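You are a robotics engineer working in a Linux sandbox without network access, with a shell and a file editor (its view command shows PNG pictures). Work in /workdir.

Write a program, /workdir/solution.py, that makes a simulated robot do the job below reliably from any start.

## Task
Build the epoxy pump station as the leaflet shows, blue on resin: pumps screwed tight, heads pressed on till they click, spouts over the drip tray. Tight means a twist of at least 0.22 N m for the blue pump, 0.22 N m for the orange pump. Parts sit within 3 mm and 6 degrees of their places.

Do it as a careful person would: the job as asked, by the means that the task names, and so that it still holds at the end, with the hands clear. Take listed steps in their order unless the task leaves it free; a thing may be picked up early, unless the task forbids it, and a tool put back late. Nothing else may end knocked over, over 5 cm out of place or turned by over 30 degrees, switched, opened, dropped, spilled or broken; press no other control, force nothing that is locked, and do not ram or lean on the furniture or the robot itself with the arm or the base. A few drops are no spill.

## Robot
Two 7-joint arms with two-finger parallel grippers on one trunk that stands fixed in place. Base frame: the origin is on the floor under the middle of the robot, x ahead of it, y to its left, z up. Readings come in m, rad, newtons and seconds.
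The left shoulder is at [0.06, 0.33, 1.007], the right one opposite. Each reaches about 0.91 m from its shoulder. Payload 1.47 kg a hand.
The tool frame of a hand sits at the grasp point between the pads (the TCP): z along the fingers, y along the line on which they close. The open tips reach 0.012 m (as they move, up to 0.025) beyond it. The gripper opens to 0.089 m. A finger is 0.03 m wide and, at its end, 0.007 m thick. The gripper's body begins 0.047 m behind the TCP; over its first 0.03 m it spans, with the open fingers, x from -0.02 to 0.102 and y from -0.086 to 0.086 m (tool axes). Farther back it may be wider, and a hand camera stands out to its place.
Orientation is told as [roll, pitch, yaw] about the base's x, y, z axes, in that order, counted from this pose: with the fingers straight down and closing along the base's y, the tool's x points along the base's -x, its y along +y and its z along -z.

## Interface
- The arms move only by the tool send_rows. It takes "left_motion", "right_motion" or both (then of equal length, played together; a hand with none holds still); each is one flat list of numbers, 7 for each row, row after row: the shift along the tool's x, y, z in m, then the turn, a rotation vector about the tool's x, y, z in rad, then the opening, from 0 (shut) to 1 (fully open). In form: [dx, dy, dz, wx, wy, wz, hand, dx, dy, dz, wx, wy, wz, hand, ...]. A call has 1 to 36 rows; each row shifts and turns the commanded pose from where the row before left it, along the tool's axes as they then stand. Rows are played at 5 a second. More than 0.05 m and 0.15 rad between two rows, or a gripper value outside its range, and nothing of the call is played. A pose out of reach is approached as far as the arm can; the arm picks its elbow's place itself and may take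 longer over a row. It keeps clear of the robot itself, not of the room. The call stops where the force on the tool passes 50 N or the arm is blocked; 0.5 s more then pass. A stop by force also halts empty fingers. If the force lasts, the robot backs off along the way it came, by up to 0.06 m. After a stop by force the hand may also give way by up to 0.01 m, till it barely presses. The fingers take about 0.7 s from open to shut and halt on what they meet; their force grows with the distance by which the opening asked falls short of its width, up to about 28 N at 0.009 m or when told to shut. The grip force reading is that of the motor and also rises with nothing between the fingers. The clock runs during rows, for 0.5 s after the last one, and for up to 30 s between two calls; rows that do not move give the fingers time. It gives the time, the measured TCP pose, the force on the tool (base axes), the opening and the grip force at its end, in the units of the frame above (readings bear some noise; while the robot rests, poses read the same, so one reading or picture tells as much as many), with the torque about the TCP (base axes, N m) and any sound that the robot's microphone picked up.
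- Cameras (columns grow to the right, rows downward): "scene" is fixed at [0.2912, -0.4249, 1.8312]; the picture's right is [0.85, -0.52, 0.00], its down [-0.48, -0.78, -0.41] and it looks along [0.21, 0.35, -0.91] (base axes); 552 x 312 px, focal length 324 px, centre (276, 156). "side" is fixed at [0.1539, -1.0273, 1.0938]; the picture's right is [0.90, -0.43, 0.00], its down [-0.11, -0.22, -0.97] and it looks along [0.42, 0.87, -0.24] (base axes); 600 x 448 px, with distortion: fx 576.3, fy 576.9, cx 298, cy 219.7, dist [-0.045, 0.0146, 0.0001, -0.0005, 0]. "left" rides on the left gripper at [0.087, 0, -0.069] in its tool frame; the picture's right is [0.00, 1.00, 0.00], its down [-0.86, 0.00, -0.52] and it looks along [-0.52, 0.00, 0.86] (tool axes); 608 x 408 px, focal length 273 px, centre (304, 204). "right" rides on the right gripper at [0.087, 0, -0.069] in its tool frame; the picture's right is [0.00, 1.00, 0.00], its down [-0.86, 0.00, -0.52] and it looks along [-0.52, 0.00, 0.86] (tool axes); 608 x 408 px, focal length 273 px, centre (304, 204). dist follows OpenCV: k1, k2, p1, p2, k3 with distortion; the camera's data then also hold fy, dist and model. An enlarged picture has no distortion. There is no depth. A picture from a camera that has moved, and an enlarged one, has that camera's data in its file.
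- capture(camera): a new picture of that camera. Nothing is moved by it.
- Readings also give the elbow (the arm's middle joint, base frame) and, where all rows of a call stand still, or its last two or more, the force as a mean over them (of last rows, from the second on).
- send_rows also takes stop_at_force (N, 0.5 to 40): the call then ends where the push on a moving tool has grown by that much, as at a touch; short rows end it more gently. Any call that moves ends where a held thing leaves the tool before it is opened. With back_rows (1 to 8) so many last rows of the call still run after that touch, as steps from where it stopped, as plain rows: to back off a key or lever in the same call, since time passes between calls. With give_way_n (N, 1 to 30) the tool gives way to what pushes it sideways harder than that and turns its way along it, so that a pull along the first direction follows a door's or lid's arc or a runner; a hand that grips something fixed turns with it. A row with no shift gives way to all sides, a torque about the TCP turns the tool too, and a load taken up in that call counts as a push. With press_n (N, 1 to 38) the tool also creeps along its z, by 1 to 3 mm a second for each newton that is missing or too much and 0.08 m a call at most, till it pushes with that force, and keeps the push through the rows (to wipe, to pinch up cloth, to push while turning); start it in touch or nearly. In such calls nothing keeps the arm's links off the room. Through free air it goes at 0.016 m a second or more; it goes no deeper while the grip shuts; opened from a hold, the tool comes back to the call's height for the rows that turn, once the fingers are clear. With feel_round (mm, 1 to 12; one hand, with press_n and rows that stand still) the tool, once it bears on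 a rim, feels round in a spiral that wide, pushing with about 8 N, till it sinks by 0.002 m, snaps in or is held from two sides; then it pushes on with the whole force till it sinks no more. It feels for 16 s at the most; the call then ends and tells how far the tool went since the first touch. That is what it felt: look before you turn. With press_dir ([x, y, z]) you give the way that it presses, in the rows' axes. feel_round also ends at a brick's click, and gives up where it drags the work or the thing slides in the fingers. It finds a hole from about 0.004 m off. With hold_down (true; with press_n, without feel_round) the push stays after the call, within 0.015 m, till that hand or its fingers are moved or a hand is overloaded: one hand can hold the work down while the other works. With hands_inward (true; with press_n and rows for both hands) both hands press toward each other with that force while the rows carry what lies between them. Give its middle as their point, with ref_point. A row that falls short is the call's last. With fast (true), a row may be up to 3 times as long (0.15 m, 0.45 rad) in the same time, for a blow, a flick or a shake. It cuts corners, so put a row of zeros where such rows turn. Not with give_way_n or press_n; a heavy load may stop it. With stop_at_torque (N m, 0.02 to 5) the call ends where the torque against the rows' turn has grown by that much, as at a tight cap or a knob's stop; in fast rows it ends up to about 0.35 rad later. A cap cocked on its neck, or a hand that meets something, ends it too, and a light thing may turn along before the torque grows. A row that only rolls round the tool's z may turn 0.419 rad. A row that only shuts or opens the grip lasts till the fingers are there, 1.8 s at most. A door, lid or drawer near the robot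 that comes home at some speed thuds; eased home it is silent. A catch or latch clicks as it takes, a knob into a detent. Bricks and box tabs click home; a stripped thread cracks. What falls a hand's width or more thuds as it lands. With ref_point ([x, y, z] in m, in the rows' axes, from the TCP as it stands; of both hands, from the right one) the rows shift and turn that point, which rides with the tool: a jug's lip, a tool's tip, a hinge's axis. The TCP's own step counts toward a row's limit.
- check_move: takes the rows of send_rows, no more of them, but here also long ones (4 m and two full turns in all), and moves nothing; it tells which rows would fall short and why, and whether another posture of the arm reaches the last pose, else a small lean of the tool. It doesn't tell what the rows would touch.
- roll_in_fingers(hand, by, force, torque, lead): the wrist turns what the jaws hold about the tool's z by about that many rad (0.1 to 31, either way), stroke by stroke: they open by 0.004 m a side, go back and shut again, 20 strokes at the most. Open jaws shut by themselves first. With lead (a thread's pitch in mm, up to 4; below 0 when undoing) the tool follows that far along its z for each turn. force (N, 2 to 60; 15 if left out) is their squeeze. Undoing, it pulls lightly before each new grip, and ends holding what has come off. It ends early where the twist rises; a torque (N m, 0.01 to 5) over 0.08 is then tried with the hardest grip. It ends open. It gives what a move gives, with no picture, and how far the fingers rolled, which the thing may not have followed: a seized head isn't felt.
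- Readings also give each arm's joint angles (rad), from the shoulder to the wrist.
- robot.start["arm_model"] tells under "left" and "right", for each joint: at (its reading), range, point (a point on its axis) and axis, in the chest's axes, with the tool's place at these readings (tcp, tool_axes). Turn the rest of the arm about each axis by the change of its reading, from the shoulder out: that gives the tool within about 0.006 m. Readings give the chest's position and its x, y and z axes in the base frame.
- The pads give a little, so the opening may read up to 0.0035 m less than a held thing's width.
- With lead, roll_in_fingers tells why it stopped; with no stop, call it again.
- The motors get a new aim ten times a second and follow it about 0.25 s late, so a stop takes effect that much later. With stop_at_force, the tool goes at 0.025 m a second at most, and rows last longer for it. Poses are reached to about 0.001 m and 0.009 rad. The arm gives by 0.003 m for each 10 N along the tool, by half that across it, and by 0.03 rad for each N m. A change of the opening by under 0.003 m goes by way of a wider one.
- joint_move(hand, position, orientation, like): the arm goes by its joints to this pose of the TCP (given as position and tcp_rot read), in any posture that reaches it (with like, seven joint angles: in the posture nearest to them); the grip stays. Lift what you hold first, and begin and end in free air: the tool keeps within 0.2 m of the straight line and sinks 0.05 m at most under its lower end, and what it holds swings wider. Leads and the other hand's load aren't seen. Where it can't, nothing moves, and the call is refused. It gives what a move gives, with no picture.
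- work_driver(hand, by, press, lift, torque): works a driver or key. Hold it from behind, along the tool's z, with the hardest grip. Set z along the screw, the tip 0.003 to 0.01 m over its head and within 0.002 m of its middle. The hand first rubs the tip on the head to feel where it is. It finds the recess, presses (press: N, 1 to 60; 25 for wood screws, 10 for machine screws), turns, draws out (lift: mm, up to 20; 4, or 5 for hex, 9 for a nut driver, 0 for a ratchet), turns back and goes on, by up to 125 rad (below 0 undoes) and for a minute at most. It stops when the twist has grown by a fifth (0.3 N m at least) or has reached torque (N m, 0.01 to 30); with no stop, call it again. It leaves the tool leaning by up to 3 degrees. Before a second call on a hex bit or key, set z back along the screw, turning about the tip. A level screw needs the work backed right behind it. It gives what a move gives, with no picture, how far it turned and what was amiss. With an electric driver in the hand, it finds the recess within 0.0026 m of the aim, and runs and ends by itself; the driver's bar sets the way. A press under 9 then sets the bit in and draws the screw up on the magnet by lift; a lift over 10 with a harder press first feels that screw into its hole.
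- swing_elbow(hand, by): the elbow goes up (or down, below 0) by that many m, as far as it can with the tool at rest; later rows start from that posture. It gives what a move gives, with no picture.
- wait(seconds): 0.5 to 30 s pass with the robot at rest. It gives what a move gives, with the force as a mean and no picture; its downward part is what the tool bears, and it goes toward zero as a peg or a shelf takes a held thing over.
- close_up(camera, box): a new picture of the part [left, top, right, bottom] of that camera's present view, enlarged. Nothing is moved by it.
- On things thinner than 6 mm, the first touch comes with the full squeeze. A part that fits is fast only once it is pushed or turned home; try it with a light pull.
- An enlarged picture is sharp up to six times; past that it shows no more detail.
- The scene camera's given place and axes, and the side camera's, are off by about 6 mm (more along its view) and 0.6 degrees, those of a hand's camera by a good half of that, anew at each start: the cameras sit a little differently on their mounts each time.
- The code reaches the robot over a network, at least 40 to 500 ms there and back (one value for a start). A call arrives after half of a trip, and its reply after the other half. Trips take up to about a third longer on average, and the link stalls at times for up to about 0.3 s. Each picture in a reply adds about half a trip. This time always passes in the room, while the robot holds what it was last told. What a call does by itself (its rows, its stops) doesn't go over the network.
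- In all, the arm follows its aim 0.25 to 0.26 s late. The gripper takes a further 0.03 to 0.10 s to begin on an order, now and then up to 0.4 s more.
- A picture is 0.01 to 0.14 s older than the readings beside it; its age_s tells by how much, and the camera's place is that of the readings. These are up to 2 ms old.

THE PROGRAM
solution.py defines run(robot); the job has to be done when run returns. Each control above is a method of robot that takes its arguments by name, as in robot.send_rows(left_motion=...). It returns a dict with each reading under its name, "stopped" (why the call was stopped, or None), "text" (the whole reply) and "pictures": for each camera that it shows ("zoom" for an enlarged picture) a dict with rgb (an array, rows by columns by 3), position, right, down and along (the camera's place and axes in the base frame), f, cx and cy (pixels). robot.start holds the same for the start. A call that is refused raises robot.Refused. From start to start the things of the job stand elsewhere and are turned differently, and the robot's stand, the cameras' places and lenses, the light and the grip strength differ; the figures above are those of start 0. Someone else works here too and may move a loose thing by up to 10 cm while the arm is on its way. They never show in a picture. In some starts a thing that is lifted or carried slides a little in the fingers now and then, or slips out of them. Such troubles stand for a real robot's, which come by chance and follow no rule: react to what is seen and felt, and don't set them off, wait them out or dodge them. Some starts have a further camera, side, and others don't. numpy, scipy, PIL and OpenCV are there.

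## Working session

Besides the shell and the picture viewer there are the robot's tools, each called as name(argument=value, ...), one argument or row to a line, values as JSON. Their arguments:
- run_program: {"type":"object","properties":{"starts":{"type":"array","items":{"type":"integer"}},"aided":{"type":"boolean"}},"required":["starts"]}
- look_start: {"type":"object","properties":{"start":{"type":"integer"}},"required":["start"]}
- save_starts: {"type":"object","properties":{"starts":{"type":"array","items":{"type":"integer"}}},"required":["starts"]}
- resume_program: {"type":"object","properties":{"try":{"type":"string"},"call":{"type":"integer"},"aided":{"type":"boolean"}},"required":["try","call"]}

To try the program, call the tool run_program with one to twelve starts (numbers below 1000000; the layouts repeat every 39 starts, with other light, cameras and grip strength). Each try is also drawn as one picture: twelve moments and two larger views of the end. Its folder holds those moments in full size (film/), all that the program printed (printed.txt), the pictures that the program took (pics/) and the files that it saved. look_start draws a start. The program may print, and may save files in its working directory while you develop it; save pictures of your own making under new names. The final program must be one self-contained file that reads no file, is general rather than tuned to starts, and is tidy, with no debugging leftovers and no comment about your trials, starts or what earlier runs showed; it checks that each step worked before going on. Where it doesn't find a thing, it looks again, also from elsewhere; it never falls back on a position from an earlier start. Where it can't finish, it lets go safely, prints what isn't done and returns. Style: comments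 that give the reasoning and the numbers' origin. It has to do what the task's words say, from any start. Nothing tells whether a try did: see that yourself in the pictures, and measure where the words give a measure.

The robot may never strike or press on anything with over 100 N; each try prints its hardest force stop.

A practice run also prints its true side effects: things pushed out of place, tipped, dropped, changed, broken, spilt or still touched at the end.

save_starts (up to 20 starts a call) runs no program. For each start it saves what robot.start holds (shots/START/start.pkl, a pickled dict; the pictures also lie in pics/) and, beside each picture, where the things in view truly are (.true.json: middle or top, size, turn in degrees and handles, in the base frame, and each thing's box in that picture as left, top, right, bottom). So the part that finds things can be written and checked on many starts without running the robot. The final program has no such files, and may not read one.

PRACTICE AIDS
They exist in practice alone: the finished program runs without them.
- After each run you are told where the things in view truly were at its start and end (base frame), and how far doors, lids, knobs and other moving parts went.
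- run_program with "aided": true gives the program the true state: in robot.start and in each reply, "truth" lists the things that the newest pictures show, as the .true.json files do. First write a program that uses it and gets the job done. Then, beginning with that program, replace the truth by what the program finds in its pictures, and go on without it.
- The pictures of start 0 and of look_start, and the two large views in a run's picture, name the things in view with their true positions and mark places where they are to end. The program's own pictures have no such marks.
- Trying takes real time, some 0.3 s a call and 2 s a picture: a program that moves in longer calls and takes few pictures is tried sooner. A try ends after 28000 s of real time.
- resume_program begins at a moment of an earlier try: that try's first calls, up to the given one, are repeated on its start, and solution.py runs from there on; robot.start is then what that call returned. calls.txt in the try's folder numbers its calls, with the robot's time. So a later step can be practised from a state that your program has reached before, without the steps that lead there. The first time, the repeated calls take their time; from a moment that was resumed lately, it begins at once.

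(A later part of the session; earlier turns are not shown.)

```bash
cd /workdir && ls && wc -l src/*.py && cat build.sh dev.sh drop.sh && free -m
```

```text
build.sh
cache.py
data
dev.py
dev.sh
drop.sh
ed.py
ev.sh
exp.py
lg.sh
lib.py
lib0.py
mont.py
off.py
off2.py
pics
plan_test.py
pp.sh
pq.sh
runs
shots
solution.py
src
start0
tmp
truth.py
    85 src/a_base.py
   164 src/b_shapes.py
   158 src/c_arm.py
   188 src/d_vision.py
   170 src/e_search.py
   222 src/f_plan.py
   319 src/g_cell.py
   202 src/h_hands.py
   268 src/i_job.py
   131 src/x_debug.py
    24 src/y_fast.py
  1931 total
cd /workdir/src; cat [a-w]_*.py > ../lib.py
cd /workdir; sh build.sh; cat lib.py src/x_debug.py > solution.py; python -c "import solution"
cd /workdir; sh build.sh; (cat lib.py src/x_debug.py src/y_fast.py; echo "KINDS=('bottle','tube','pump','head'); STEPS=lambda s:[s.tray, s.bottles['blue'], s.tubes['blue'], s.pumps['blue'], s.heads['blue']]"; cat tmp/drop.py) > solution.py; python -c "import solution"
               total        used        free      shared  buff/cache   available
Mem:            3987         365        3299          13         560        3622
Swap:              0           0           0
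```

```bash
cd /workdir && cat src/a_base.py src/b_shapes.py src/c_arm.py
```

```text
import functools
import itertools
from dataclasses import dataclass, replace

import cv2
import numpy as np
from scipy import ndimage
from scipy.spatial import ConvexHull, cKDTree
from scipy.spatial.transform import Rotation

# ---------------------------------------------------------------------------
# Poses.  Lengths are in m and angles in rad; a pose is a 4 x 4 matrix.
# ---------------------------------------------------------------------------

BENCH = 0.740  # height of the bench top
UP = np.array([0.0, 0.0, 1.0])
FINGERS_DOWN = np.diag([-1.0, 1.0, -1.0])  # the tool's axes at roll = pitch = yaw = 0


class Trouble(Exception):
    """A step went otherwise than planned."""


class Missing(Trouble):
    """A part is not where it was taken to be."""

    def __init__(self, part, what):
        super().__init__(f"the {part} {what}")
        self.part = part


def wrap(angle):
    return (angle + np.pi) % (2 * np.pi) - np.pi


def unit(vectors):
    return vectors / np.maximum(np.linalg.norm(vectors, axis=-1, keepdims=True), 1e-12)


def frame(position=(0, 0, 0), turn=(0, 0, 0)):
    """The pose at a position, turned by a rotation vector."""
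    pose = np.eye(4)
    pose[:3, :3] = cv2.Rodrigues(np.array(turn, float))[0]
    pose[:3, 3] = position
    return pose


def shifted(pose, by):
    moved = pose.copy()
    moved[..., :3, 3] += by
    return moved


def apply(pose, points):
    return np.asarray(points) @ np.swapaxes(pose[..., :3, :3], -1, -2) + pose[..., None, :3, 3]


def turn_of(pose):
    return Rotation.from_matrix(pose[:3, :3]).as_rotvec()


def yaw_of(pose):
    return np.arctan2(pose[1, 0], pose[0, 0])


def tilt_of(pose):
    return np.arccos(np.clip(pose[2, 2], -1, 1))


def camera_frame(picture):
    pose = frame(picture["position"])
    pose[:3, :3] = np.c_[picture["right"], picture["down"], picture["along"]]
    return pose


def tool_pose(position, heading, lean=0.0, roll=0.0):
    """Heading is the way the camera's side of the hand faces; a lean above 0 points the fingers that way."""
    pose = frame(position)
    pose[:3, :3] = Rotation.from_euler("xyz", [roll, lean, heading - np.pi]).as_matrix() @ FINGERS_DOWN
    return pose


def tool_angles(pose):
    roll, lean, yaw = Rotation.from_matrix(pose[:3, :3] @ FINGERS_DOWN).as_euler("xyz")
    return np.array([yaw + np.pi, lean, roll])


# ---------------------------------------------------------------------------
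# Shapes.  Every thing is a list of convex, one-coloured pieces, with the origin under the
# middle of its foot.  The sizes were measured in enlarged pictures.
# ---------------------------------------------------------------------------

class Piece:
    def __init__(self, corners, colour):
        self.corners, self.colour = np.array(corners, float), colour
        self.planes = np.unique(ConvexHull(self.corners).equations.round(7), axis=0)

    def entry(self, origins, directions):
        """How far each ray runs until it enters the piece; infinite where it misses."""
        rate = directions @ self.planes[:, :3].T
        distance = -(origins @ self.planes[:, :3].T + self.planes[:, 3]) / np.where(rate == 0, 1e-12, rate)
        enter = np.where(rate < 0, distance, 0).max(-1)
        return np.where(enter < np.where(rate < 0, np.inf, distance).min(-1), enter, np.inf)


def box(xs, ys, zs, colour, pose=np.eye(4)):
    return Piece(apply(pose, list(itertools.product(xs, ys, zs))), colour)


def lathe(profile, colour, pose=np.eye(4), core=(0, 0)):
    """A (radius, height) profile turned about z; with a core, about the corners of that rectangle."""
    angles = (np.arange(24) + 0.5) * np.pi / 12
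    ring = np.c_[np.cos(angles), np.sin(angles)]
    corners = [np.c_[radius * ring + np.sign(ring) * core, np.full(24, height)] for radius, height in profile]
    return Piece(apply(pose, np.vstack(corners)), colour)


def rod(radius, bottom, top, colour, pose=np.eye(4), core=(0, 0)):
    return lathe([(radius, bottom), (radius, top)], colour, pose, core)


def quarter_turns(pose=np.eye(4)):
    return [pose @ frame(turn=UP * k * np.pi / 2) for k in range(4)]


def cast(origins, directions, solids):
    """The distance to and the first piece met by each ray; solids are (pose, pieces) pairs."""
    nearest = np.full(len(directions), np.inf)
    met = np.full(len(directions), None, object)
    for pose, pieces in solids:
        local = (origins - pose[:3, 3]) @ pose[:3, :3], directions @ pose[:3, :3]
        for piece in pieces:
            distance = piece.entry(*local)
            met[distance < nearest] = piece
            nearest = np.minimum(nearest, distance)
    return nearest, met


PLATE_TOP = 0.009
POCKETS = {"blue": (-0.05, 0.035), "orange": (0.05, 0.035)}  # on the stand, whose -y side takes the drip tray
TRAY_SEAT = (0.0, -0.04)
BOTTLE_TOP, HEAD_TOP = 0.1225, 0.0233
SPOUT = frame((0, 0, 0.0173), (np.pi / 2, 0, 0))  # along the head's -y


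def stand_shape():
    pieces = [box((-0.105, 0.105), (-0.08, 0.08), (0, PLATE_TOP), "dark")]
    wall = [(0.0268, PLATE_TOP), (0.0314, PLATE_TOP), (0.0314, 0.042), (0.0304, 0.043), (0.0274, 0.043), (0.0268, 0.039)]
    for colour, middle in POCKETS.items():
        for side in quarter_turns(frame((*middle, 0))):
            pieces.append(Piece(apply(side, [(x, s * x, z) for x, z in wall for s in (-1, 1)]), colour))
    return pieces


def tray_shape():
    """Bare steel mirrors anything, but the rim always shows as a thin bright line."""
    return [rod(0.005, 0, 0.0149, None, core=(0.075, 0.02)), rod(0.004, 0.0149, 0.0154, "line", core=(0.0748, 0.0196))]


def bottle_shape(colour):
    body = lathe([(0.0027, 0), (0.0047, 0.002), (0.0047, 0.1014), (0.0017, 0.1054)], "white", core=(0.0213, 0.0213))
    bands = [box((0.02, 0.0262), (-0.0211, 0.0211), (0.0771, 0.0918), colour, side) for side in quarter_turns()]
    return [body, rod(0.0135, 0.105, BOTTLE_TOP, "rim"), rod(0.0095, BOTTLE_TOP, BOTTLE_TOP + 1e-4, "dark"), *bands]


def tube_shape():
    return [rod(0.004, 0, 0.1, "white"), lathe([(0.004, 0.099), (0.0088, 0.104), (0.0088, 0.11)], "white"),
            rod(0.013, 0.1102, 0.1133, "dark"), rod(0.006, 0.1133, 0.1264, "white")]


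def pump_shape(colour):
    return [rod(0.0185, 0, 0.0205, colour), rod(0.0107, 0.0205, 0.05, colour), rod(0.0036, 0.05, 0.061, "white")]


def head_shape(colour):
    body = lathe([(0.0131, 0), (0.0139, 0.0211), (0.0132, 0.0226), (0.0117, HEAD_TOP)], colour)
    nozzle = lathe([(0.0023, -0.0023), (0.0033, 0), (0.0033, 0.0096), (0.0017, 0.011)], colour,
                   SPOUT @ frame(UP * 0.058, (1.0, 0, 0)))
    return [body, rod(0.0033, 0.01, 0.058, colour, SPOUT), nozzle]


def big_tray_shape():
    """The two grey trays on which the parts are laid out."""
    rims = [box((-0.095, 0.095), (s * 0.141, s * 0.145), (0, 0.013), "dark") for s in (-1, 1)]
    rims += [box((s * 0.091, s * 0.095), (-0.145, 0.145), (0, 0.013), "dark") for s in (-1, 1)]
    return [box((-0.095, 0.095), (-0.145, 0.145), (0, 0.004), "dark"), *rims]


LEAFLET_SLANT = 0.577  # how far it leans back for each m of height


def leaflet_shape():
    """A wedge, with the origin in the middle of its front edge."""
    side = [(0, 0), (0.265 * LEAFLET_SLANT, 0.265), (0.2, 0)]
    return [Piece([(x, y, z) for x, z in side for y in (-0.22, 0.22)], None)]


FULL_GAP = 0.089


def tip_reach(gap):
    """How far the tips reach beyond the TCP: the fingers swing on links 0.055 m long."""
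    return np.sqrt(0.055**2 - (0.0355 - (FULL_GAP - gap) / 2) ** 2) - 0.030


@functools.lru_cache
def hand_shape(gap):
    """The gripper, its camera and the wrist, in the tool's frame."""
    pad, tip = gap / 2, tip_reach(gap)
    knuckle = np.interp(gap, (0, 0.03, 0.06, FULL_GAP), (0.054, 0.066, 0.078, 0.087))
    finger = [(pad, tip), (pad + 0.007, tip), (pad + 0.014, tip - 0.011), (pad + 0.014, tip - 0.042), (pad, tip - 0.042)]
    link = [(pad, tip - 0.042), (pad + 0.018, tip - 0.040), (knuckle, tip - 0.072), (knuckle, tip - 0.09),
            (0.03, -0.11), (0.005, -0.075), (pad, tip - 0.062)]
    pieces = [Piece([(x, s * y, z) for y, z in outline for x in (-0.015, 0.015)], "dark")
              for outline in (finger, link) for s in (-1, 1)]
    body = [(x * sx, 0.05 * sy, z) for x, z in ((0.022, -0.062), (0.037, -0.11), (0.037, -0.15))
            for sx in (-1, 1) for sy in (-1, 1)]
    return pieces + [Piece(body, "dark"), rod(0.045, -0.29, -0.15, None),
                     box((-0.058, 0), (-0.018, 0.018), (-0.12, -0.08), None),
                     box((0.078, 0.11), (-0.018, 0.018), (-0.10, -0.066), None),
                     box((0.03, 0.10), (-0.018, 0.018), (-0.13, -0.095), None)]


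@dataclass(eq=False)
class Part:
    kind: str
    colour: str
    pieces: list
    pose: np.ndarray = None  # where it was last known to be

    def __str__(self):
        return f"{self.colour} {self.kind}".strip()

    @property
    def corners(self):
        return np.vstack([piece.corners for piece in self.pieces])

    @property
    def placed(self):
        return apply(self.pose, self.corners)

    @property
    def middle(self):
        return (self.placed.min(0) + self.placed.max(0)) / 2

    @property
    def fallen(self):
        """By how many quarter turns it is off upright."""
        return round(tilt_of(self.pose) / (np.pi / 2))


# ---------------------------------------------------------------------------
# The arms
# ---------------------------------------------------------------------------

# Link lengths from robot.start["arm_model"]: shoulder to elbow, elbow to wrist, and the wrist's
# place behind the TCP and off the tool's axis.
UPPER_ARM, FOREARM, WRIST_BACK, WRIST_OFFSET = 0.2977, 0.3512, 0.247, 0.076


class Arm:
    def __init__(self, robot, side):
        self.robot, self.side = robot, side
        self.sign = 1 if side == "left" else -1
        self.shoulder = np.array([0.06, 0.33 * self.sign, 1.007])
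        self.reply = robot.start
        self.opening = min(self.gap, FULL_GAP)
        self.mount = np.zeros(6)  # how far the camera truly sits from its given place
        self.lens = robot.start["pictures"][side]
        self.camera = np.linalg.inv(self.pose) @ camera_frame(self.lens)  # its given place in the tool's frame
        self.white = None  # the bench's colour in this camera
        self.held, self.hold, self.held_gap = None, None, 0  # the part in the fingers, and its pose in the tool's frame
        self.snaps = 0  # how many the microphone has picked up

    def reading(self, name):
        return np.array(self.reply[f"{self.side}_{name}"])

    @property
    def pose(self):
        roll, lean, yaw = self.reading("tcp_rot")
        return tool_pose(self.reading("position"), yaw + np.pi, lean, roll)

    @property
    def gap(self):
        return float(self.reading("finger_gap"))

    def bearing(self, point):
        return np.arctan2(point[1] - self.shoulder[1], point[0] - self.shoulder[0])

    def slack(self, poses):
        """How far (m) tool poses lie inside what the arm reaches with its elbow up; below 0 is outside."""
        axis = poses[..., :3, 2]
        flange = poses[..., :3, 3] - WRIST_BACK * axis - self.shoulder
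        forearm = flange
        for _ in range(3):  # the wrist lies off the tool's axis on the side from which the forearm comes
            outward = unit(forearm - np.sum(forearm * axis, -1, keepdims=True) * axis)
            wrist = flange - WRIST_OFFSET * outward
            span = np.linalg.norm(wrist, axis=-1, keepdims=True)
            along = unit(wrist)
            cosine = np.clip((UPPER_ARM**2 + span**2 - FOREARM**2) / (2 * UPPER_ARM * span), -1, 1)
            elbow = UPPER_ARM * (cosine * along + np.sqrt(1 - cosine**2) * unit(UP - along[..., 2:] * along))
            forearm = unit(wrist - elbow)
        roll = np.arccos(np.clip(np.sum(outward * poses[..., :3, 0], -1), -1, 1))
        bend = np.arccos(np.clip(np.sum(forearm * axis, -1), -1, 1))
        return np.min([
            UPPER_ARM + FOREARM - 0.008 - span[..., 0],  # never quite stretched
            span[..., 0] - 0.2,  # nor the elbow folded up
            np.hypot(wrist[..., 0], wrist[..., 1]) - 0.10,  # nor the wrist right over the shoulder
            np.hypot(flange[..., 0], flange[..., 1] + 2 * self.shoulder[1]) - 0.27,  # or near the other one
            0.2 * (2.8 - roll),  # the last joint ends at 3.05
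            0.2 * (bend - 0.3),  # a straight wrist is singular
            0.2 * (2.3 - bend),  # a folded one brings the hand to the forearm
            0.2 * (np.sum(outward * unit(flange * [1, 1, 0]), -1) + 0.1),  # nor the wrist flipped over
        ], axis=0)

    def line(self, start, goal, step, turn=0.11):
        """Poses from start (left out) to goal; the heading never passes the last joint's end stop."""
        ends = []
        for pose in (start, goal):
            angles = tool_angles(pose)
            bearing = self.bearing(pose[:3, 3] - WRIST_BACK * pose[:3, 2])
            angles[0] = bearing + wrap(angles[0] - bearing)
            ends.append(np.r_[pose[:3, 3], angles])
        change = ends[1] - ends[0]
        count = int(max(np.linalg.norm(change[:3]) / step, np.abs(change[3:]).sum() / turn)) + 1
        return [tool_pose(at[:3], *at[3:]) for at in np.linspace(*ends, count + 1)[1:]]

    def note(self, reply):
        self.reply = reply
        self.snaps += "heard: snap" in reply["text"]
        if self.held:
            self.held.pose = self.pose @ self.hold
            if self.gap < self.held_gap - 0.006:
                part, self.held = self.held, None
                raise Missing(part, "left the fingers")

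    def play(self, poses, still=0, **options):
        """Go through the poses, a row each, then stand for some rows.  Returns why it stopped, or None."""
        rows, last = [], self.pose
        for pose in poses:
            step = np.linalg.inv(last) @ pose
            rows.append([*step[:3, 3], *turn_of(step)])
            last = pose
        rows += [[0.0] * 6] * still
        for first in range(0, len(rows), 36):
            numbers = [float(n) for row in rows[first:first + 36] for n in (*row, self.opening / FULL_GAP)]
            self.note(self.robot.send_rows(**{f"{self.side}_motion": numbers}, **options))
            if self.reply["stopped"]:
                break
        return self.reply["stopped"]

    def move(self, goal, step=0.02):
        """A straight move through free air."""
        stopped = self.play(self.line(self.pose, goal, step), still=1)
        if stopped:
            raise Trouble(f"the {self.side} arm was stopped: {stopped}")

    def misses(self, goal, distance, angle):
        error = np.linalg.inv(self.pose) @ goal
        return np.linalg.norm(error[:3, 3]) > distance or np.linalg.norm(turn_of(error)) > angle

    def settle(self, goal):
        """Every move ends some 0.5 mm off by chance; only a larger error is worth another."""
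        for _ in range(3):
            if self.misses(goal, 0.0012, 0.012):
                self.move(goal, 0.01)
        if self.misses(goal, 0.005, 0.06):
            raise Trouble(f"the {self.side} arm does not reach its pose")

    def feel_down(self, goal, force=4.0, gently=0.008):
        """Go down to the goal until something bears that force, the last stretch at 10 mm/s.  True at a touch."""
        depth = max(self.pose[2, 3] - goal[2, 3], 0.001)
        heights = np.r_[np.arange(0, min(gently, depth), 0.002), np.arange(gently, depth, 0.005)][::-1]
        return bool(self.play([shifted(goal, UP * height) for height in heights], stop_at_force=force))

    def push_down(self, poses, force, still=0, **options):
        """Play the poses while the tool creeps down as needed to press with that force."""
        return self.play(poses, still, press_n=force, press_dir=(-self.pose[2, :3]).tolist(), **options)

    def set_fingers(self, gap):
        self.opening = gap
        self.play([], still=1)

    def camera_pose(self, camera, heading, lean):
        """The tool pose that puts the camera at a point."""
        pose = tool_pose(camera, heading, lean)
        return shifted(pose, -pose[:3, :3] @ self.camera[:3, 3])

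    def pixels(self, poses, points):
        """Where points lie in the picture with the tool at these poses."""
        local = apply(np.linalg.inv(poses @ self.camera), points)
        return (self.lens["cx"], self.lens["cy"]) + self.lens["f"] * local[..., :2] / np.maximum(local[..., 2:], 0.01)

    def look(self, points=None):
        """A new view from the hand's camera; with points, enlarged to just hold them."""
        if points is not None:
            size, pixels = np.array(self.lens["rgb"].shape[1::-1]), self.pixels(self.pose, points)
            half = size / 2 * np.clip(((np.ptp(pixels, axis=0) + 50) / size).max(), 1 / 4, 1)
            middle = np.clip((pixels.min(0) + pixels.max(0)) / 2, half, size - half)
            if half[0] < 0.45 * size[0]:
                area = [int(n) for n in np.r_[middle - half, middle + half]]
                return View(self.robot.close_up(camera=self.side, box=area)["pictures"]["zoom"], self)
        return View(self.robot.capture(camera=self.side)["pictures"][self.side], self)

    def rest_pose(self):
        """High at the arm's own side, out of the other's way."""
        return tool_pose([0.33, 0.56 * self.sign, 1.12], 0.7 * self.sign)
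```

```bash
cd /workdir && cat src/d_vision.py src/e_search.py
```

```text
# ---------------------------------------------------------------------------
# Seeing: pictures of the hand cameras, and fitting a shape's outline to their edges
# ---------------------------------------------------------------------------

def ramp(values, zero, one):
    return np.clip((values - zero) / (one - zero), 0, 1)


def bench_colour(rgb):
    """The bench is the largest bright thing in any picture from above, so it serves as white."""
    pixels = rgb[::4, ::4].reshape(-1, 3).astype(np.float32)
    low, high = np.percentile(pixels.sum(1), [75, 95])
    return np.median(pixels[(pixels.sum(1) >= low) & (pixels.sum(1) <= high)], axis=0)


class View:
    def __init__(self, picture, arm):
        self.arm = arm
        self.given = camera_frame(picture)
        self.focal, self.centre = picture["f"], np.array([picture["cx"], picture["cy"]]) - 0.5
        self.rgb = picture["rgb"]
        if arm.white is None:
            arm.white = bench_colour(self.rgb)
        balanced = self.rgb / arm.white
        self.light = balanced.mean(-1)
        self.warmth = balanced[..., 0] - balanced[..., 2]
        self.hand = arm.pose, hand_shape(arm.gap)[:4]  # only the fingers reach into the picture

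    def camera(self, mount=None):
        mount = self.arm.mount if mount is None else mount
        return self.given @ frame(mount[:3], mount[3:])

    def project(self, points, mount=None):
        local = apply(np.linalg.inv(self.camera(mount)), points)
        return self.centre + self.focal * local[..., :2] / np.maximum(local[..., 2:], 1e-3)

    def first_met(self, pixels, solids):
        camera = self.camera()
        rays = np.c_[(pixels - self.centre) / self.focal, np.ones(len(pixels))] @ camera[:3, :3].T
        return cast(camera[:3, 3], rays, solids + [self.hand])[1]

    def inside(self, pixels, margin=2):
        return np.all((pixels > margin) & (pixels < np.array(self.light.shape[::-1]) - 1 - margin), axis=-1)

    def clear_of_fingers(self):
        clear = np.ones(self.light.shape, np.float32)
        for piece in self.hand[1]:
            pixels = self.project(apply(self.hand[0], piece.corners)).clip(-4000, 4000)
            cv2.fillConvexPoly(clear, cv2.convexHull(pixels.astype(np.int32)), 0)
        return cv2.erode(clear, np.ones((9, 9)), borderValue=0)

    def busy(self):
        """How fast the light changes at each pixel."""
        image = np.log(self.light + 0.15)
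        return np.hypot(cv2.Sobel(image, -1, 1, 0), cv2.Sobel(image, -1, 0, 1)) / 8

    def homography(self, height):
        """From a point (x, y) of the level plane at this height to its pixel."""
        lens = np.array([[self.focal, 0, self.centre[0]], [0, self.focal, self.centre[1]], [0, 0, 1]])
        return lens @ np.linalg.inv(self.camera())[:3] @ [[1, 0, 0], [0, 1, 0], [0, 0, height], [0, 0, 1]]

    def colours(self):
        """How blue and how orange each pixel is, from 0 to 1.  Brass and red lie close to orange in hue."""
        red, green, blue = cv2.split(cv2.GaussianBlur(self.rgb / self.arm.white, (0, 0), 0.6))
        warm = (red - blue) / (red + green + blue + 0.1)
        hue = (green - (red + blue) / 2) / np.maximum(np.abs(red - blue), 1e-3)
        return {"blue": ramp(-warm, 0.07, 0.2) * ramp(hue, -0.45, -0.3) * ramp(hue, 0.2, 0.1),
                "orange": ramp(warm, 0.07, 0.2) * ramp(hue, -0.36, -0.26) * ramp(hue, 0.03, -0.02)}

    def outline(self, part, pose, others):
        """Points on the part where an edge should show, the outward normals in the picture, and their colours."""
        points, normals, owners = [], [], []
        for piece in (piece for piece in part.pieces if piece.colour):
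            placed = apply(pose, piece.corners)
            pixels = self.project(placed)
            ring = cv2.convexHull(pixels.astype(np.float32), returnPoints=False).ravel()
            sides = np.roll(pixels[ring], -1, 0) - pixels[ring]
            ends = np.r_[0, np.cumsum(np.linalg.norm(sides, axis=1))]
            at = np.linspace(0, ends[-1], int(np.clip(ends[-1] / 5, 8, 120)), endpoint=False) + 1e-3
            side = np.clip(np.searchsorted(ends, at) - 1, 0, len(ring) - 1)
            share = ((at - ends[side]) / np.diff(ends)[side])[:, None]
            points.append((1 - share) * piece.corners[ring[side]] + share * piece.corners[np.roll(ring, -1)[side]])
            normals.append(unit(sides[side] @ [[0, -1], [1, 0]]))
            owners += [piece] * len(at)
        points, normals, owners = np.vstack(points), np.vstack(normals), np.array(owners)
        pixels = self.project(apply(pose, points))
        solids = [(pose, part.pieces)] + [(other.pose, other.pieces) for other in others]
        keep = self.inside(pixels) & (self.first_met(pixels - 0.4 * normals, solids) == owners)
        colours = np.array([piece.colour for piece in owners])
        for away in (0.6, 2.5):  # no edge shows against the same colour, and none is trusted beside a finger
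            beyond = self.first_met(pixels + away * normals, solids)
            keep &= [not piece or (piece.colour != colour and piece not in self.hand[1])
                     for piece, colour in zip(beyond, colours)]
        return points[keep], normals[keep], colours[keep]

    def edges(self, pixels, normals, colours, reach, scale):
        """Along each normal, the offset (px) of the best edge within reach, and its clearness from 0 to 1."""
        reach = max(2.0, reach * scale)
        step_blur, line_blur = 2 * max(1.0, 0.0003 * scale), 2 * max(1.0, 0.0007 * scale)  # in half pixels
        steps = np.arange(-np.ceil(reach + 2 * line_blur), np.ceil(reach + 2 * line_blur) + 0.1, 0.5)
        along = (normals @ [[0, 1], [-1, 0]])[:, None]
        light, warmth = 0, 0
        for aside in (-1.5, 0, 1.5):
            grid = (pixels[:, None] + steps[:, None] * normals[:, None] + aside * along).astype(np.float32)
            light += cv2.remap(self.light, grid, None, cv2.INTER_LINEAR, borderMode=cv2.BORDER_REPLICATE) / 3
            warmth += cv2.remap(self.warmth, grid, None, cv2.INTER_LINEAR, borderMode=cv2.BORDER_REPLICATE) / 3
        rise, warming, bulge = (ndimage.gaussian_filter1d(profile, blur, axis=1, order=order) * blur**order
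                                for profile, blur, order in
                                ((light, step_blur, 1), (warmth, step_blur, 1), (light, line_blur, 2)))
        colours = colours[:, None]
        response = np.select([colours == "blue", colours == "orange", colours == "dark", colours == "line"],
                             [warming, -warming, rise, -bulge], np.abs(rise))
        peak = (response >= np.roll(response, 1, 1)) & (response >= np.roll(response, -1, 1)) & (abs(steps) <= reach)
        best = np.argmax(np.where(peak, response * (1 - 0.7 * (steps / reach) ** 2), -1), axis=1).clip(1, len(steps) - 2)
        before, top, after = (response[np.arange(len(best)), best + k] for k in (-1, 0, 1))
        offset = steps[best] + 0.25 * (after - before) / np.maximum(2 * top - before - after, 1e-6)
        return offset, ramp(top, 0.005, 0.02) * peak.any(1)


def loose(*spreads, axes=np.eye(4)):
    """Freedom to shift along and turn about the given axes, by about so much each."""
    return (np.kron(np.eye(2), axes[:3, :3]) * spreads)[:, np.array(spreads) > 0]


def fit(part, views, others, freedom, reach=0.004, guess=None, arm=None):
    """Lay the part's outline on the edges of the views.  Returns the pose and the share of outline confirmed.

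    freedom holds as columns the twists (shift, turn; base axes) by which the part may be off, each about as
    large as it is likely to be.  With an arm, the seat of that arm's camera is fitted too.
    """
    guess = part.pose if guess is None else guess
    count = freedom.shape[1]
    mount_spread = np.repeat([0.004, 0.008], 3)  # the maker's tolerance
    state = np.r_[np.zeros(count), arm.mount / mount_spread if arm else []]

    def pose_at(state):
        twist = freedom @ state[:count]
        return shifted(frame(turn=twist[3:]) @ shifted(guess, -guess[:3, 3]), guess[:3, 3] + twist[:3])

    def misses(state):
        pose, mount = pose_at(state), state[count:] * mount_spread if arm else None
        return np.concatenate([np.sum((view.project(apply(pose, points), mount) - targets) * normals, 1) / unit_px
                               for view, points, normals, targets, unit_px in matches])

    for scope in (reach, reach * 0.6, 0.0015, 0.001):
        matches, clearness = [], []
        pose = pose_at(state)
        for view in views:
            points, normals, colours = view.outline(part, pose, others)
            if len(points):
                placed = apply(pose, points)
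                scale = view.focal / np.linalg.norm(placed.mean(0) - view.given[:3, 3])  # px per m
                pixels = view.project(placed)
                offsets, clear = view.edges(pixels, normals, colours, scope, scale)
                matches.append((view, points, normals, pixels + offsets[:, None] * normals,
                                max(0.5, max(0.0003, scope / 5) * scale)))
                clearness.append(clear)
        if not matches:
            return guess, 0.0
        clearness = np.concatenate(clearness)
        for _ in range(4):  # Gauss-Newton; neighbouring points err alike, hence the small weights
            miss = misses(state)
            slopes = np.array([(misses(state + 1e-3 * step) - miss) / 1e-3 for step in np.eye(len(state))])
            weights = 0.2 * clearness / (1 + (miss / 1.5) ** 2) ** 2
            state = state - np.linalg.solve(slopes * weights @ slopes.T + np.eye(len(state)), slopes @ (weights * miss) + state)
        if arm:
            arm.mount = state[count:] * mount_spread
    return pose_at(state), float(np.sum(clearness * (np.abs(misses(state)) < 2)) / (len(clearness) + 10))


def best_fit(fits):
    return max(fits, key=lambda entry: entry[1])


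def measure(part, views, others, freedom, reach=0.004, guess=None):
    """Like fit, but it also finds a head that has swivelled, which only its thin spout shows."""
    pose, shown = fit(part, views, others, freedom, reach, guess)
    if part.kind == "head" and 0.3 < shown < 0.8:
        body, spout = replace(part, pieces=part.pieces[:1], pose=pose), replace(part, pieces=part.pieces[1:])
        swivel = loose(0, 0, 0, 0, 0, 0.03, axes=pose)
        for angles in (np.arange(-0.4, 0.45, 0.1), np.arange(0.5, 5.85, 0.1)):  # 0.1 rad is a spout's width at its end
            turned, clear = best_fit(fit(spout, views, [*others, body], swivel, 0.003, pose @ frame(turn=UP * angle))
                                     for angle in angles)
            if clear > 0.42:
                return fit(part, views, others, freedom, 0.003, turned)
    return pose, shown


# ---------------------------------------------------------------------------
# Searching: the views are laid over each other on level planes, where only what truly lies
# at that height adds up, and compared with each shape's look from above.
# ---------------------------------------------------------------------------

CELL = 0.002
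LEVEL = 0.006  # spacing of the planes: half of it shifts a slanting view by under one cell
WORK_AREA = np.array([[0.16, -0.74], [0.98, 0.70]])
BLUE, ORANGE, DARK, EDGE_COS, EDGE_SIN = range(5)


class Overhead:
    def __init__(self, views, area=WORK_AREA):
        self.views, self.corner = views, area[0]
        self.shape = tuple(np.ceil((area[1] - area[0]) / CELL).astype(int))
        self.layers, self.sources = {}, []
        for view in views:
            colours = view.colours()
            light = view.light / np.percentile(view.light, 85)
            self.sources.append(cv2.merge([colours["blue"], colours["orange"], light.astype(np.float32),
                                           view.clear_of_fingers()]))

    def layer(self, level):
        """Blueness, orangeness, darkness and edge direction (as the double angle) over one plane."""
        if level not in self.layers:
            height = BENCH + level * LEVEL
            total, weights = np.zeros((5, *self.shape), np.float32), np.full(self.shape, 0.1, np.float32)
            x, y = (self.corner[k] + CELL * np.arange(self.shape[k], dtype=np.float32) for k in (0, 1))
            cells = np.array([[0, CELL, self.corner[0]], [CELL, 0, self.corner[1]], [0, 0, 1]])
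            for view, source in zip(self.views, self.sources):
                blue, orange, light, seen = cv2.split(cv2.warpPerspective(
                    source, view.homography(height) @ cells, self.shape[::-1], flags=cv2.INTER_LINEAR | cv2.WARP_INVERSE_MAP))
                eye = view.given[:3, 3] - UP * height
                slant = ((x[:, None] - eye[0]) ** 2 + (y - eye[1]) ** 2) / eye[2] ** 2
                weight = (seen / (1 + slant) ** 4).astype(np.float32)  # slanting views see less and err more
                along_x, along_y = (cv2.Sobel(np.log(light + 0.15), -1, 1 - k, k) / 8 for k in (1, 0))
                strength = along_x**2 + along_y**2 + 0.03**2
                total += weight * np.array([blue, orange, 1.5 * (1 - np.minimum(light, 1)),
                                            (along_x**2 - along_y**2) / strength, 2 * along_x * along_y / strength])
                weights += weight
            self.layers[level] = total / weights
        return self.layers[level]

    def matches(self, part, rest, yaws, count):
        """The best places for the part resting in one way, as (score, pose), the best first."""
        places, levels, channels, weights = pattern(part, rest)
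        half = int(np.linalg.norm(places, axis=1).max() / CELL) + 2
        best, best_yaw = np.full(self.shape, -1, np.float32), np.zeros(self.shape)
        for yaw in yaws:
            turned = weights * np.exp(2j * yaw * (channels == EDGE_COS))
            cells = np.round(places @ frame(turn=UP * yaw)[:2, :2].T / CELL).astype(int) + half
            score = 0
            for level, channel in set(zip(levels, channels)):
                chosen = (levels == level) & (channels == channel)
                if np.abs(weights[chosen]).sum() < 0.02:
                    continue
                kernel = np.zeros((2 * half + 1, 2 * half + 1), np.complex64)
                np.add.at(kernel, tuple(cells[chosen].T), turned[chosen])
                score += cv2.filter2D(self.layer(level)[channel], -1, kernel.real, borderType=cv2.BORDER_CONSTANT)
                if channel == EDGE_COS:
                    score += cv2.filter2D(self.layer(level)[EDGE_SIN], -1, kernel.imag, borderType=cv2.BORDER_CONSTANT)
            best_yaw[score > best] = yaw
            best = np.maximum(best, score)
        peaks = np.argwhere(best == ndimage.maximum_filter(best, 15))
        peaks = peaks[np.argsort(-best[tuple(peaks.T)])[:count]]
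        return [(float(best[i, j]), frame((*(self.corner + CELL * np.array([i, j])), 0), UP * best_yaw[i, j]) @ rest)
                for i, j in peaks]


def from_above(pose, pieces, lower, shape, cell):
    """Heights of the top surface (minus infinity beside it) and the pieces there, over a grid."""
    grid = lower + cell * np.indices(shape).reshape(2, -1).T
    distance, met = cast(np.c_[grid, np.full(len(grid), 2.0)], np.tile(-UP, (len(grid), 1)), [(pose, pieces)])
    return (2.0 - distance).reshape(shape), met.reshape(shape)


def pattern(part, rest):
    """The part's look from above, as weights on places, levels and channels; a perfect match scores about 1."""
    corners = apply(rest, part.corners)[:, :2]
    lower, cell = corners.min(0) - 0.0063, CELL / 2
    heights, met = from_above(rest, part.pieces, lower, ((corners.max(0) + 0.007 - lower) / cell).astype(int), cell)
    heights = np.maximum(heights, BENCH)
    colours = np.array([[piece.colour if piece else None for piece in row] for row in met])
    terms = []
    for colour, channel, sign in (("blue", BLUE, 1), ("orange", ORANGE, 1), ("dark", DARK, 1), ("white", DARK, -1)):
        inside = colours == colour
        # A large white face is no lighter than the bench, and a sliver isn't resolved.
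        if ndimage.binary_erosion(inside).any() and not (colour == "white" and inside.sum() > 300):
            distance, nearest = ndimage.distance_transform_edt(~inside, return_indices=True)
            around = (distance > 1) & (distance < 5)
            terms.append((inside | around, np.maximum(heights, heights[tuple(nearest)]), channel,
                          sign * (inside / inside.sum() - around / around.sum())))
    relief = heights - 0.01 * (colours == "dark") * (heights > BENCH + 0.1)  # the mouth is a hole
    brink = relief - ndimage.minimum_filter(relief, 3) > 0.004
    slope_x, slope_y = (ndimage.gaussian_filter(relief, 1.5, order) for order in ((1, 0), (0, 1)))
    terms.append((brink, heights, EDGE_COS, np.exp(2j * np.arctan2(slope_y, slope_x)) / brink.sum()))
    return (np.vstack([lower + cell * np.argwhere(mask) for mask, *_ in terms]),
            np.concatenate([np.round((tops[mask] - BENCH) / LEVEL).astype(int) for mask, tops, *_ in terms]),
            np.concatenate([np.full(mask.sum(), channel) for mask, _, channel, _ in terms]),
            np.concatenate([weights[mask] for mask, *_, weights in terms]) / len(terms))


def stereo_points(middle, neighbours):
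    """Points in space on the edges and print that three views from nearby places all show."""
    def mean(image):
        return cv2.blur(image, (5, 5))

    def texture(view):  # at half size, which is fine enough for keeping clear of things
        image = cv2.pyrDown(np.log(view.light + 0.15))
        return image - cv2.GaussianBlur(image, (0, 0), 1.5)

    own, half = texture(middle), np.diag([0.5, 0.5, 1])
    sources = [cv2.merge([texture(view), view.clear_of_fingers()[::2, ::2]]) for view in neighbours]
    own_power = mean(own**2)
    camera = middle.camera()
    eye = camera[2, 3]
    heights = eye - 1 / np.linspace(1 / (eye - BENCH + 0.02), 1 / (eye - BENCH - 0.29), 200)  # a third of a pixel apart
    likeness = np.zeros((len(heights), *own.shape), np.float32)
    for alike, height in zip(likeness, heights):
        back = np.linalg.inv(half @ middle.homography(height))
        for view, source in zip(neighbours, sources):
            other, seen = cv2.split(cv2.warpPerspective(source, half @ view.homography(height) @ back, own.shape[::-1],
                                                        flags=cv2.INTER_LINEAR | cv2.WARP_INVERSE_MAP))
            alike += seen * mean(own * other) / (own_power + mean(other**2) + 2e-5)  # 0.5 where the two are equal
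    best, top = likeness.argmax(0), likeness.max(0)
    for level, alike in enumerate(likeness):
        alike[np.abs(best - level) <= 5] = 0
    sure = (top > 0.72) & (top > likeness.max(0) + 0.08)
    sure &= (middle.busy()[::2, ::2] > 0.03) & (middle.clear_of_fingers()[::2, ::2] > 0)
    rows, columns = np.nonzero(sure)
    rays = np.c_[(2 * np.c_[columns, rows] - middle.centre) / middle.focal, np.ones(len(rows))] @ camera[:3, :3].T
    return camera[:3, 3] + rays * ((heights[best[sure]] - eye) / rays[:, 2])[:, None]


def relief_points(stations):
    """What stands on the bench, as points.  Each station is three views."""
    points = np.vstack([stereo_points(middle, (first, last)) for first, middle, last in stations])
    points = points[points[:, 2] > BENCH + 0.008]
    # A false match hangs in the air, where other views see plain bench through it, and mostly lies alone.
    seen, confirmed = 0, 0
    for view in itertools.chain(*stations):
        pixels = view.project(points)
        place = tuple(np.where(view.inside(pixels)[:, None], pixels, 0).round().astype(int).T[::-1])
        visible = view.clear_of_fingers()[place]
        seen += visible
        confirmed += visible * (cv2.dilate(view.busy(), np.ones((3, 3)))[place] > 0.015)
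    points = points[confirmed >= 0.85 * seen]
    return points[cKDTree(points).query_ball_point(points, 0.012, return_length=True) >= 8]


def leaflet_pose(points):
    """The leaflet's sloping face is too high and too far to be seen whole, so it is laid through what is seen."""
    points = points[(points[:, 2] > BENCH + 0.025) & (np.abs(points[:, 1]) < 0.5)]
    best = []
    for yaw in np.radians(np.arange(-30, 30, 0.5)):
        local = points @ frame(turn=UP * yaw)[:3, :3]
        feet = local[:, 0] - LEAFLET_SLANT * (local[:, 2] - BENCH)
        counts, edges = np.histogram(feet, np.arange(0.3, 1.2, 0.002))
        foot = edges[np.argmax(np.convolve(counts, np.ones(3), "same"))] + 0.001
        across = local[np.abs(feet - foot) < 0.003, 1]
        best.append((len(across), yaw, foot, across))
    count, yaw, foot, across = max(best, key=lambda entry: entry[0])
    if count < 200:
        return None
    starts = np.sort(across)
    first = np.argmax(np.searchsorted(starts, starts + 0.42) - np.arange(count))
    middle = np.percentile(across[(across >= starts[first]) & (across <= starts[first] + 0.42)], [1, 99]).mean()
    return frame(turn=UP * yaw) @ frame((foot, middle, BENCH))
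```

```bash
cd /workdir && cat src/f_plan.py
```

```text
# ---------------------------------------------------------------------------
# Planning: all things stand on the bench and the hand comes from above, so a map of heights
# tells whether a pose is clear, and every pose straight above a clear one is clear too.
# ---------------------------------------------------------------------------

MAP_CORNER, MAP_SHAPE = np.array([0.0, -0.9]), (580, 900)


def skin(pieces, spacing):
    """Points spread over the surface of the pieces."""
    points = []
    for piece in pieces:
        for triangle in piece.corners[ConvexHull(piece.corners).simplices]:
            n = int(np.linalg.norm(triangle - np.roll(triangle, 1, 0), axis=1).max() / spacing) + 1
            points.append(np.array([(i, j, n - i - j) for i in range(n + 1) for j in range(n + 1 - i)]) @ triangle / n)
    points = np.vstack([piece.corners for piece in pieces] + points)
    return points[np.unique((points / spacing).round(), axis=0, return_index=True)[1]]


@functools.lru_cache
def hand_skin(gap):
    pieces = hand_shape(gap)
    return np.vstack([skin(pieces[:2], 0.004), skin(pieces[2:], 0.012)])


def map_cells(points):
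    cells = np.clip(((points[..., :2] - MAP_CORNER) / CELL).round().astype(int), 0, np.array(MAP_SHAPE) - 1)
    return cells[..., 0], cells[..., 1]


def disc(radius):
    offsets = CELL * np.arange(-round(radius / CELL), round(radius / CELL) + 1)
    return (np.hypot(offsets, offsets[:, None]) <= radius + 0.0009).astype(np.uint8)


class Terrain:
    def __init__(self, base=None, parts=()):
        self.heights = np.full(MAP_SHAPE, BENCH, np.float32) if base is None else base.heights.copy()
        self.grown = {}
        for part in parts:
            rows, columns = map_cells(part.placed)
            patch = self.heights[rows.min():rows.max() + 1, columns.min():columns.max() + 1]
            lower = MAP_CORNER + CELL * np.array([rows.min(), columns.min()])
            patch[:] = np.maximum(patch, from_above(part.pose, part.pieces, lower, patch.shape, CELL)[0])

    def around(self, margin):
        """The greatest height within the margin of each cell."""
        if margin not in self.grown:
            self.grown[margin] = cv2.dilate(self.heights, disc(margin))
        return self.grown[margin]

    def headroom(self, poses, points, margins):
        """For each margin to the sides, how far the points could sink from each pose."""
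        placed = apply(poses.astype(np.float32), points.astype(np.float32))
        cells = map_cells(placed)
        return [(placed[..., 2] - self.around(margin)[cells]).min(-1) for margin in margins]


def both_ways(*angles):
    return (*angles, *(-angle for angle in angles))


@dataclass(eq=False)
class Grip:
    """A way to take a part: some axis of it lies between the pads, and the hand may lean about the closing line."""
    width: float  # between the pads
    opening: float  # on the way to it
    release: float  # on the way from it
    tips: tuple  # heights along the axis for the lowest corner of the fingers, the best first
    insets: tuple  # how far up the pads the axis should cross their middle, the best first
    leans: tuple = (0, 0.15, 0.3, 0.45, 0.6, 0.8, -0.2, -0.4, -0.6, -0.8)
    headings: tuple = (0,)
    offsets: tuple = (0,)  # from the axis, along the heading
    by_spout: bool = False  # the axis is the spout's, not the part's own
    drop: float = 0.0  # the fingers are in the way this far above the seat

    @property
    def axis(self):
        return SPOUT if self.by_spout else np.eye(4)


@dataclass
class Handling:
    symmetry: int  # turns about its axis that leave it the same
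    entry: float  # how far above its seat it begins to engage
    grips: list  # for the standing part, then for the fallen one
    rests: list  # ways to lie after a fall: a tilt about y, after a spin about its axis
    tilts: tuple = ()  # from which it drops upright by itself; they let the hand lean further
    lift: float = 0.02


SIDEWAYS = np.pi / 2
SPOUT_DIP = 0.165  # a head on its side rolls until the spout's end, 0.062 m out, has sunk by 0.01 m
ASLANT = both_ways(0.6, 0.8, 1.0, 1.2, SIDEWAYS, 1.8)
# The grips on standing parts are deep, so that a part that slides a little in them is not lost.  The last
# grips for a fallen part serve only to bring it out of a corner.
HANDLING = {
    "tray": Handling(
        symmetry=2, entry=0.004, rests=[], tilts=[(tilt, 0, 0) for tilt in both_ways(0.1, 0.2)],
        grips=[Grip(0.050, 0.064, 0.057, (0.005, 0.009, 0.011), (0,), offsets=(0, -0.025, 0.025))]),
    "bottle": Handling(
        symmetry=4, entry=0.034, rests=[(SIDEWAYS, 0)],
        grips=[Grip(0.052, 0.072, 0.062, (0.062, 0.072, 0.085), (0.018,)),
               Grip(0.052, 0.072, 0.066, (0.055, 0.07, 0.03, 0.005), (0.014, 0), ASLANT + both_ways(2.1))]),
    # A tube stands in a socket, or lies on its flange and its tip.  From there it goes straight into the bottle.
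    "tube": Handling(
        symmetry=24, entry=0.110, rests=[(1.489, 0)], lift=0.05,
        grips=[Grip(0.012, 0.030, 0.022, (0.1145,), (0.008,)),
               Grip(0.012, 0.030, 0.030, (0.116,), (0.008, 0.003), both_ways(1.49)),
               Grip(0.026, 0.042, 0.042, (0.091,), (-0.001,), both_ways(0.7, 0.85), drop=0.018),
               Grip(0.008, 0.020, 0.020, (0.06, 0.04, 0.02, 0), (0.004, 0.0015), both_ways(0.9, 1.2, 1.49))]),
    # A pump lies on its collar, or on that and the edge of its neck.
    "pump": Handling(
        symmetry=24, entry=0.021, rests=[(SIDEWAYS, 0), (1.83, 0)], tilts=[(0, tilt, 0) for tilt in both_ways(0.25)],
        grips=[Grip(0.037, 0.052, 0.047, (0.004, 0.009, 0.013), (0.006,)),
               Grip(0.037, 0.052, 0.052, (0.003,), (0.006, 0.002), ASLANT + both_ways(2.2, 2.6)),
               Grip(0.0214, 0.036, 0.036, (0.024, 0.032), (0.006, 0.002), ASLANT)]),
    # Upside down, a head is laid on its side by the body; from there it is stood up by the spout.
    "head": Handling(
        symmetry=1, entry=0.011, rests=[(SIDEWAYS, SPOUT_DIP), (-SIDEWAYS, -SPOUT_DIP), (np.pi, 0)],
        tilts=[(0, tilt, 0) for tilt in both_ways(0.35, 0.5)],
        grips=[Grip(0.0278, 0.042, 0.038, (0.003, 0.009, 0.014), (0.006,),
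                    headings=both_ways(*(SIDEWAYS + 0.35 * np.arange(-2, 3)))),
               Grip(0.0278, 0.042, 0.042, (0, -0.003), (0,), both_ways(2.2, 2.4), both_ways(SPOUT_DIP, np.pi - SPOUT_DIP)),
               Grip(0.0066, 0.018, 0.016, (0.018,), (0.004, 0.0015), both_ways(SIDEWAYS, SIDEWAYS + SPOUT_DIP),
                    tuple(np.arange(24) * np.pi / 12), by_spout=True),
               Grip(0.0278, 0.042, 0.042, (0.018,), (0,), (np.pi,), both_ways(1.0, SIDEWAYS, 2.1))]),
}


def on_bench(part, tilt=0.0, spin=0.0):
    pose = frame(turn=(0, tilt, 0)) @ frame(turn=UP * spin)
    return shifted(pose, UP * (BENCH - apply(pose, part.corners)[:, 2].min()))


def rests(part, fallen):
    """The part on the bench, so many quarter turns off upright, in each way that it can stay like that."""
    ways = HANDLING[part.kind].rests if fallen else [(0, 0)]
    return [on_bench(part, tilt, spin) for tilt, spin in ways if round(abs(tilt) / SIDEWAYS) == fallen]


def likenesses(part, pose):
    """The poses in which the part is in the same place."""
    count = HANDLING[part.kind].symmetry
    return np.array([pose @ frame(turn=UP * 2 * np.pi * k / count) for k in range(count)])


def arrivals(part, goal):
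    """The poses in which the part may be let go on the goal, and their costs."""
    poses = likenesses(part, goal)
    if tilt_of(goal) > 0.1 or goal[2, 3] > BENCH + 0.015:
        return poses, np.zeros(len(poses))
    tilts = [(0, 0, 0), *HANDLING[part.kind].tilts]
    costs = np.repeat(8 * np.linalg.norm(tilts, axis=1), len(poses))
    poses = np.array([pose @ frame(turn=tilt) for tilt in tilts for pose in poses])
    poses[:, 2, 3] += goal[2, 3] - apply(poses, part.corners)[..., 2].min(1)
    return poses, costs


@functools.lru_cache
def grasps(grip, pieces):
    """The tool poses, in the part's frame, at which only the pads touch it, and their costs."""
    poses, costs = [], []
    for heading, offset, lean, tip, inset in itertools.product(grip.headings, grip.offsets, grip.leans, grip.tips, grip.insets):
        ahead = offset + inset * np.sin(lean)
        tips = [ahead * np.cos(heading), ahead * np.sin(heading), tip + 0.015 * abs(np.sin(lean))]
        pose = grip.axis @ tool_pose(tips, heading, lean) @ frame(-UP * tip_reach(grip.width))
        points = apply(pose, hand_skin(grip.width + 0.006))
        if not any(((points @ piece.planes[:, :3].T + piece.planes[:, 3]).max(1) < 0.0008).any() for piece in pieces):
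            poses.append(pose)
            costs.append(40 * abs(offset) + min(150 * abs(tip - grip.tips[0]), 4) + 2 * (inset < grip.insets[0])
                         + abs(np.sin(2 * heading)) / 2)
    return np.array(poses), np.array(costs)


def rate(arm, poses, gaps, terrain, rise):
    """What it costs to work at these tool poses, coming from that far above; infinite where it can't be done.

    The fingers move between the two gaps there.
    """
    flat = poses.reshape(-1, 4, 4)
    points = np.vstack([hand_skin(max(gaps)), *(finger.corners for finger in hand_shape(min(gaps))[:2])])
    slack = np.minimum(arm.slack(flat), arm.slack(shifted(flat, UP * rise)))
    facing = np.sum(flat[:, :3, 0] * unit((flat[:, :3, 3] - arm.shoulder) * [1, 1, 0]), -1)
    cost = np.where(slack > 0, ramp(slack, 0.04, 0) + 0.15 * (1 - facing) + 6 * (1 + flat[:, 2, 2]), np.inf)
    cost[flat[:, 2, 2] > -0.4] = np.inf  # the map of heights knows nothing of the forearm
    usable = np.flatnonzero(np.isfinite(cost))
    for some in np.array_split(usable, len(usable) // 200 + 1):
        headrooms = terrain.headroom(flat[some], points, (0, 0.002, 0.006, 0.012, 0.024))
        for headroom, penalty in zip(headrooms, (np.inf, 2.0, 1.5, 0.8, 0.3)):
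            cost[some] += np.where(headroom < 0.001, penalty, 0)
    return cost.reshape(poses.shape[:-2])


def route(arm, goal, points, terrain, margin, step):
    """Poses that take these points of the tool to the goal over what is in the way, and no higher."""
    start = arm.pose
    straight = np.array([start] + arm.line(start, goal, 0.01, 0.05))
    share = np.linspace(0, 1, len(straight))
    inward = unit((arm.shoulder - straight[len(straight) // 2, :3, 3]) * [1, 1, 0])
    choices = []
    for bow in (0, 0.04, 0.08, 0.14, -0.05, -0.1):  # at the edge of the reach, only a bowed way may be open
        poses = shifted(straight, bow * np.sin(np.pi * share)[:, None] * inward)
        gone = np.r_[0, np.cumsum(np.linalg.norm(np.diff(poses[:, :2, 3], axis=0), axis=1) + 0.003)]
        close, wide = poses[:, 2, 3] - terrain.headroom(poses, points, (0.004, margin))
        needed = np.where(np.minimum(gone, gone[-1] - gone) < margin, close + 0.008, wide + margin)
        needed = np.maximum(needed, min(start[2, 3], goal[2, 3]) if arm.held else poses[:, 2, 3])
        needed[[0, -1]] = start[2, 3], goal[2, 3]
        poses[:, 2, 3] = np.max(needed - np.maximum(np.abs(gone - gone[:, None]) - margin / 2, 0), axis=1)
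        poses = np.array([start, *poses, goal])
        length = np.linalg.norm(np.diff(poses[:, :3, 3], axis=0), axis=1).sum()
        choices.append((length + 30 * np.maximum(-arm.slack(poses[2:]), 0).max(), poses))
    poses = min(choices, key=lambda choice: choice[0])[1]
    fine = [pose for one, other in zip(poses, poses[1:]) for pose in arm.line(one, other, step / 5, 0.025)]
    rows = [start]
    for pose, following in zip(fine, fine[1:]):
        change = np.linalg.inv(rows[-1]) @ following
        if np.linalg.norm(change[:3, 3]) > step or np.linalg.norm(turn_of(change)) > 0.13:
            rows.append(pose)
    return rows[1:] + [goal]
```

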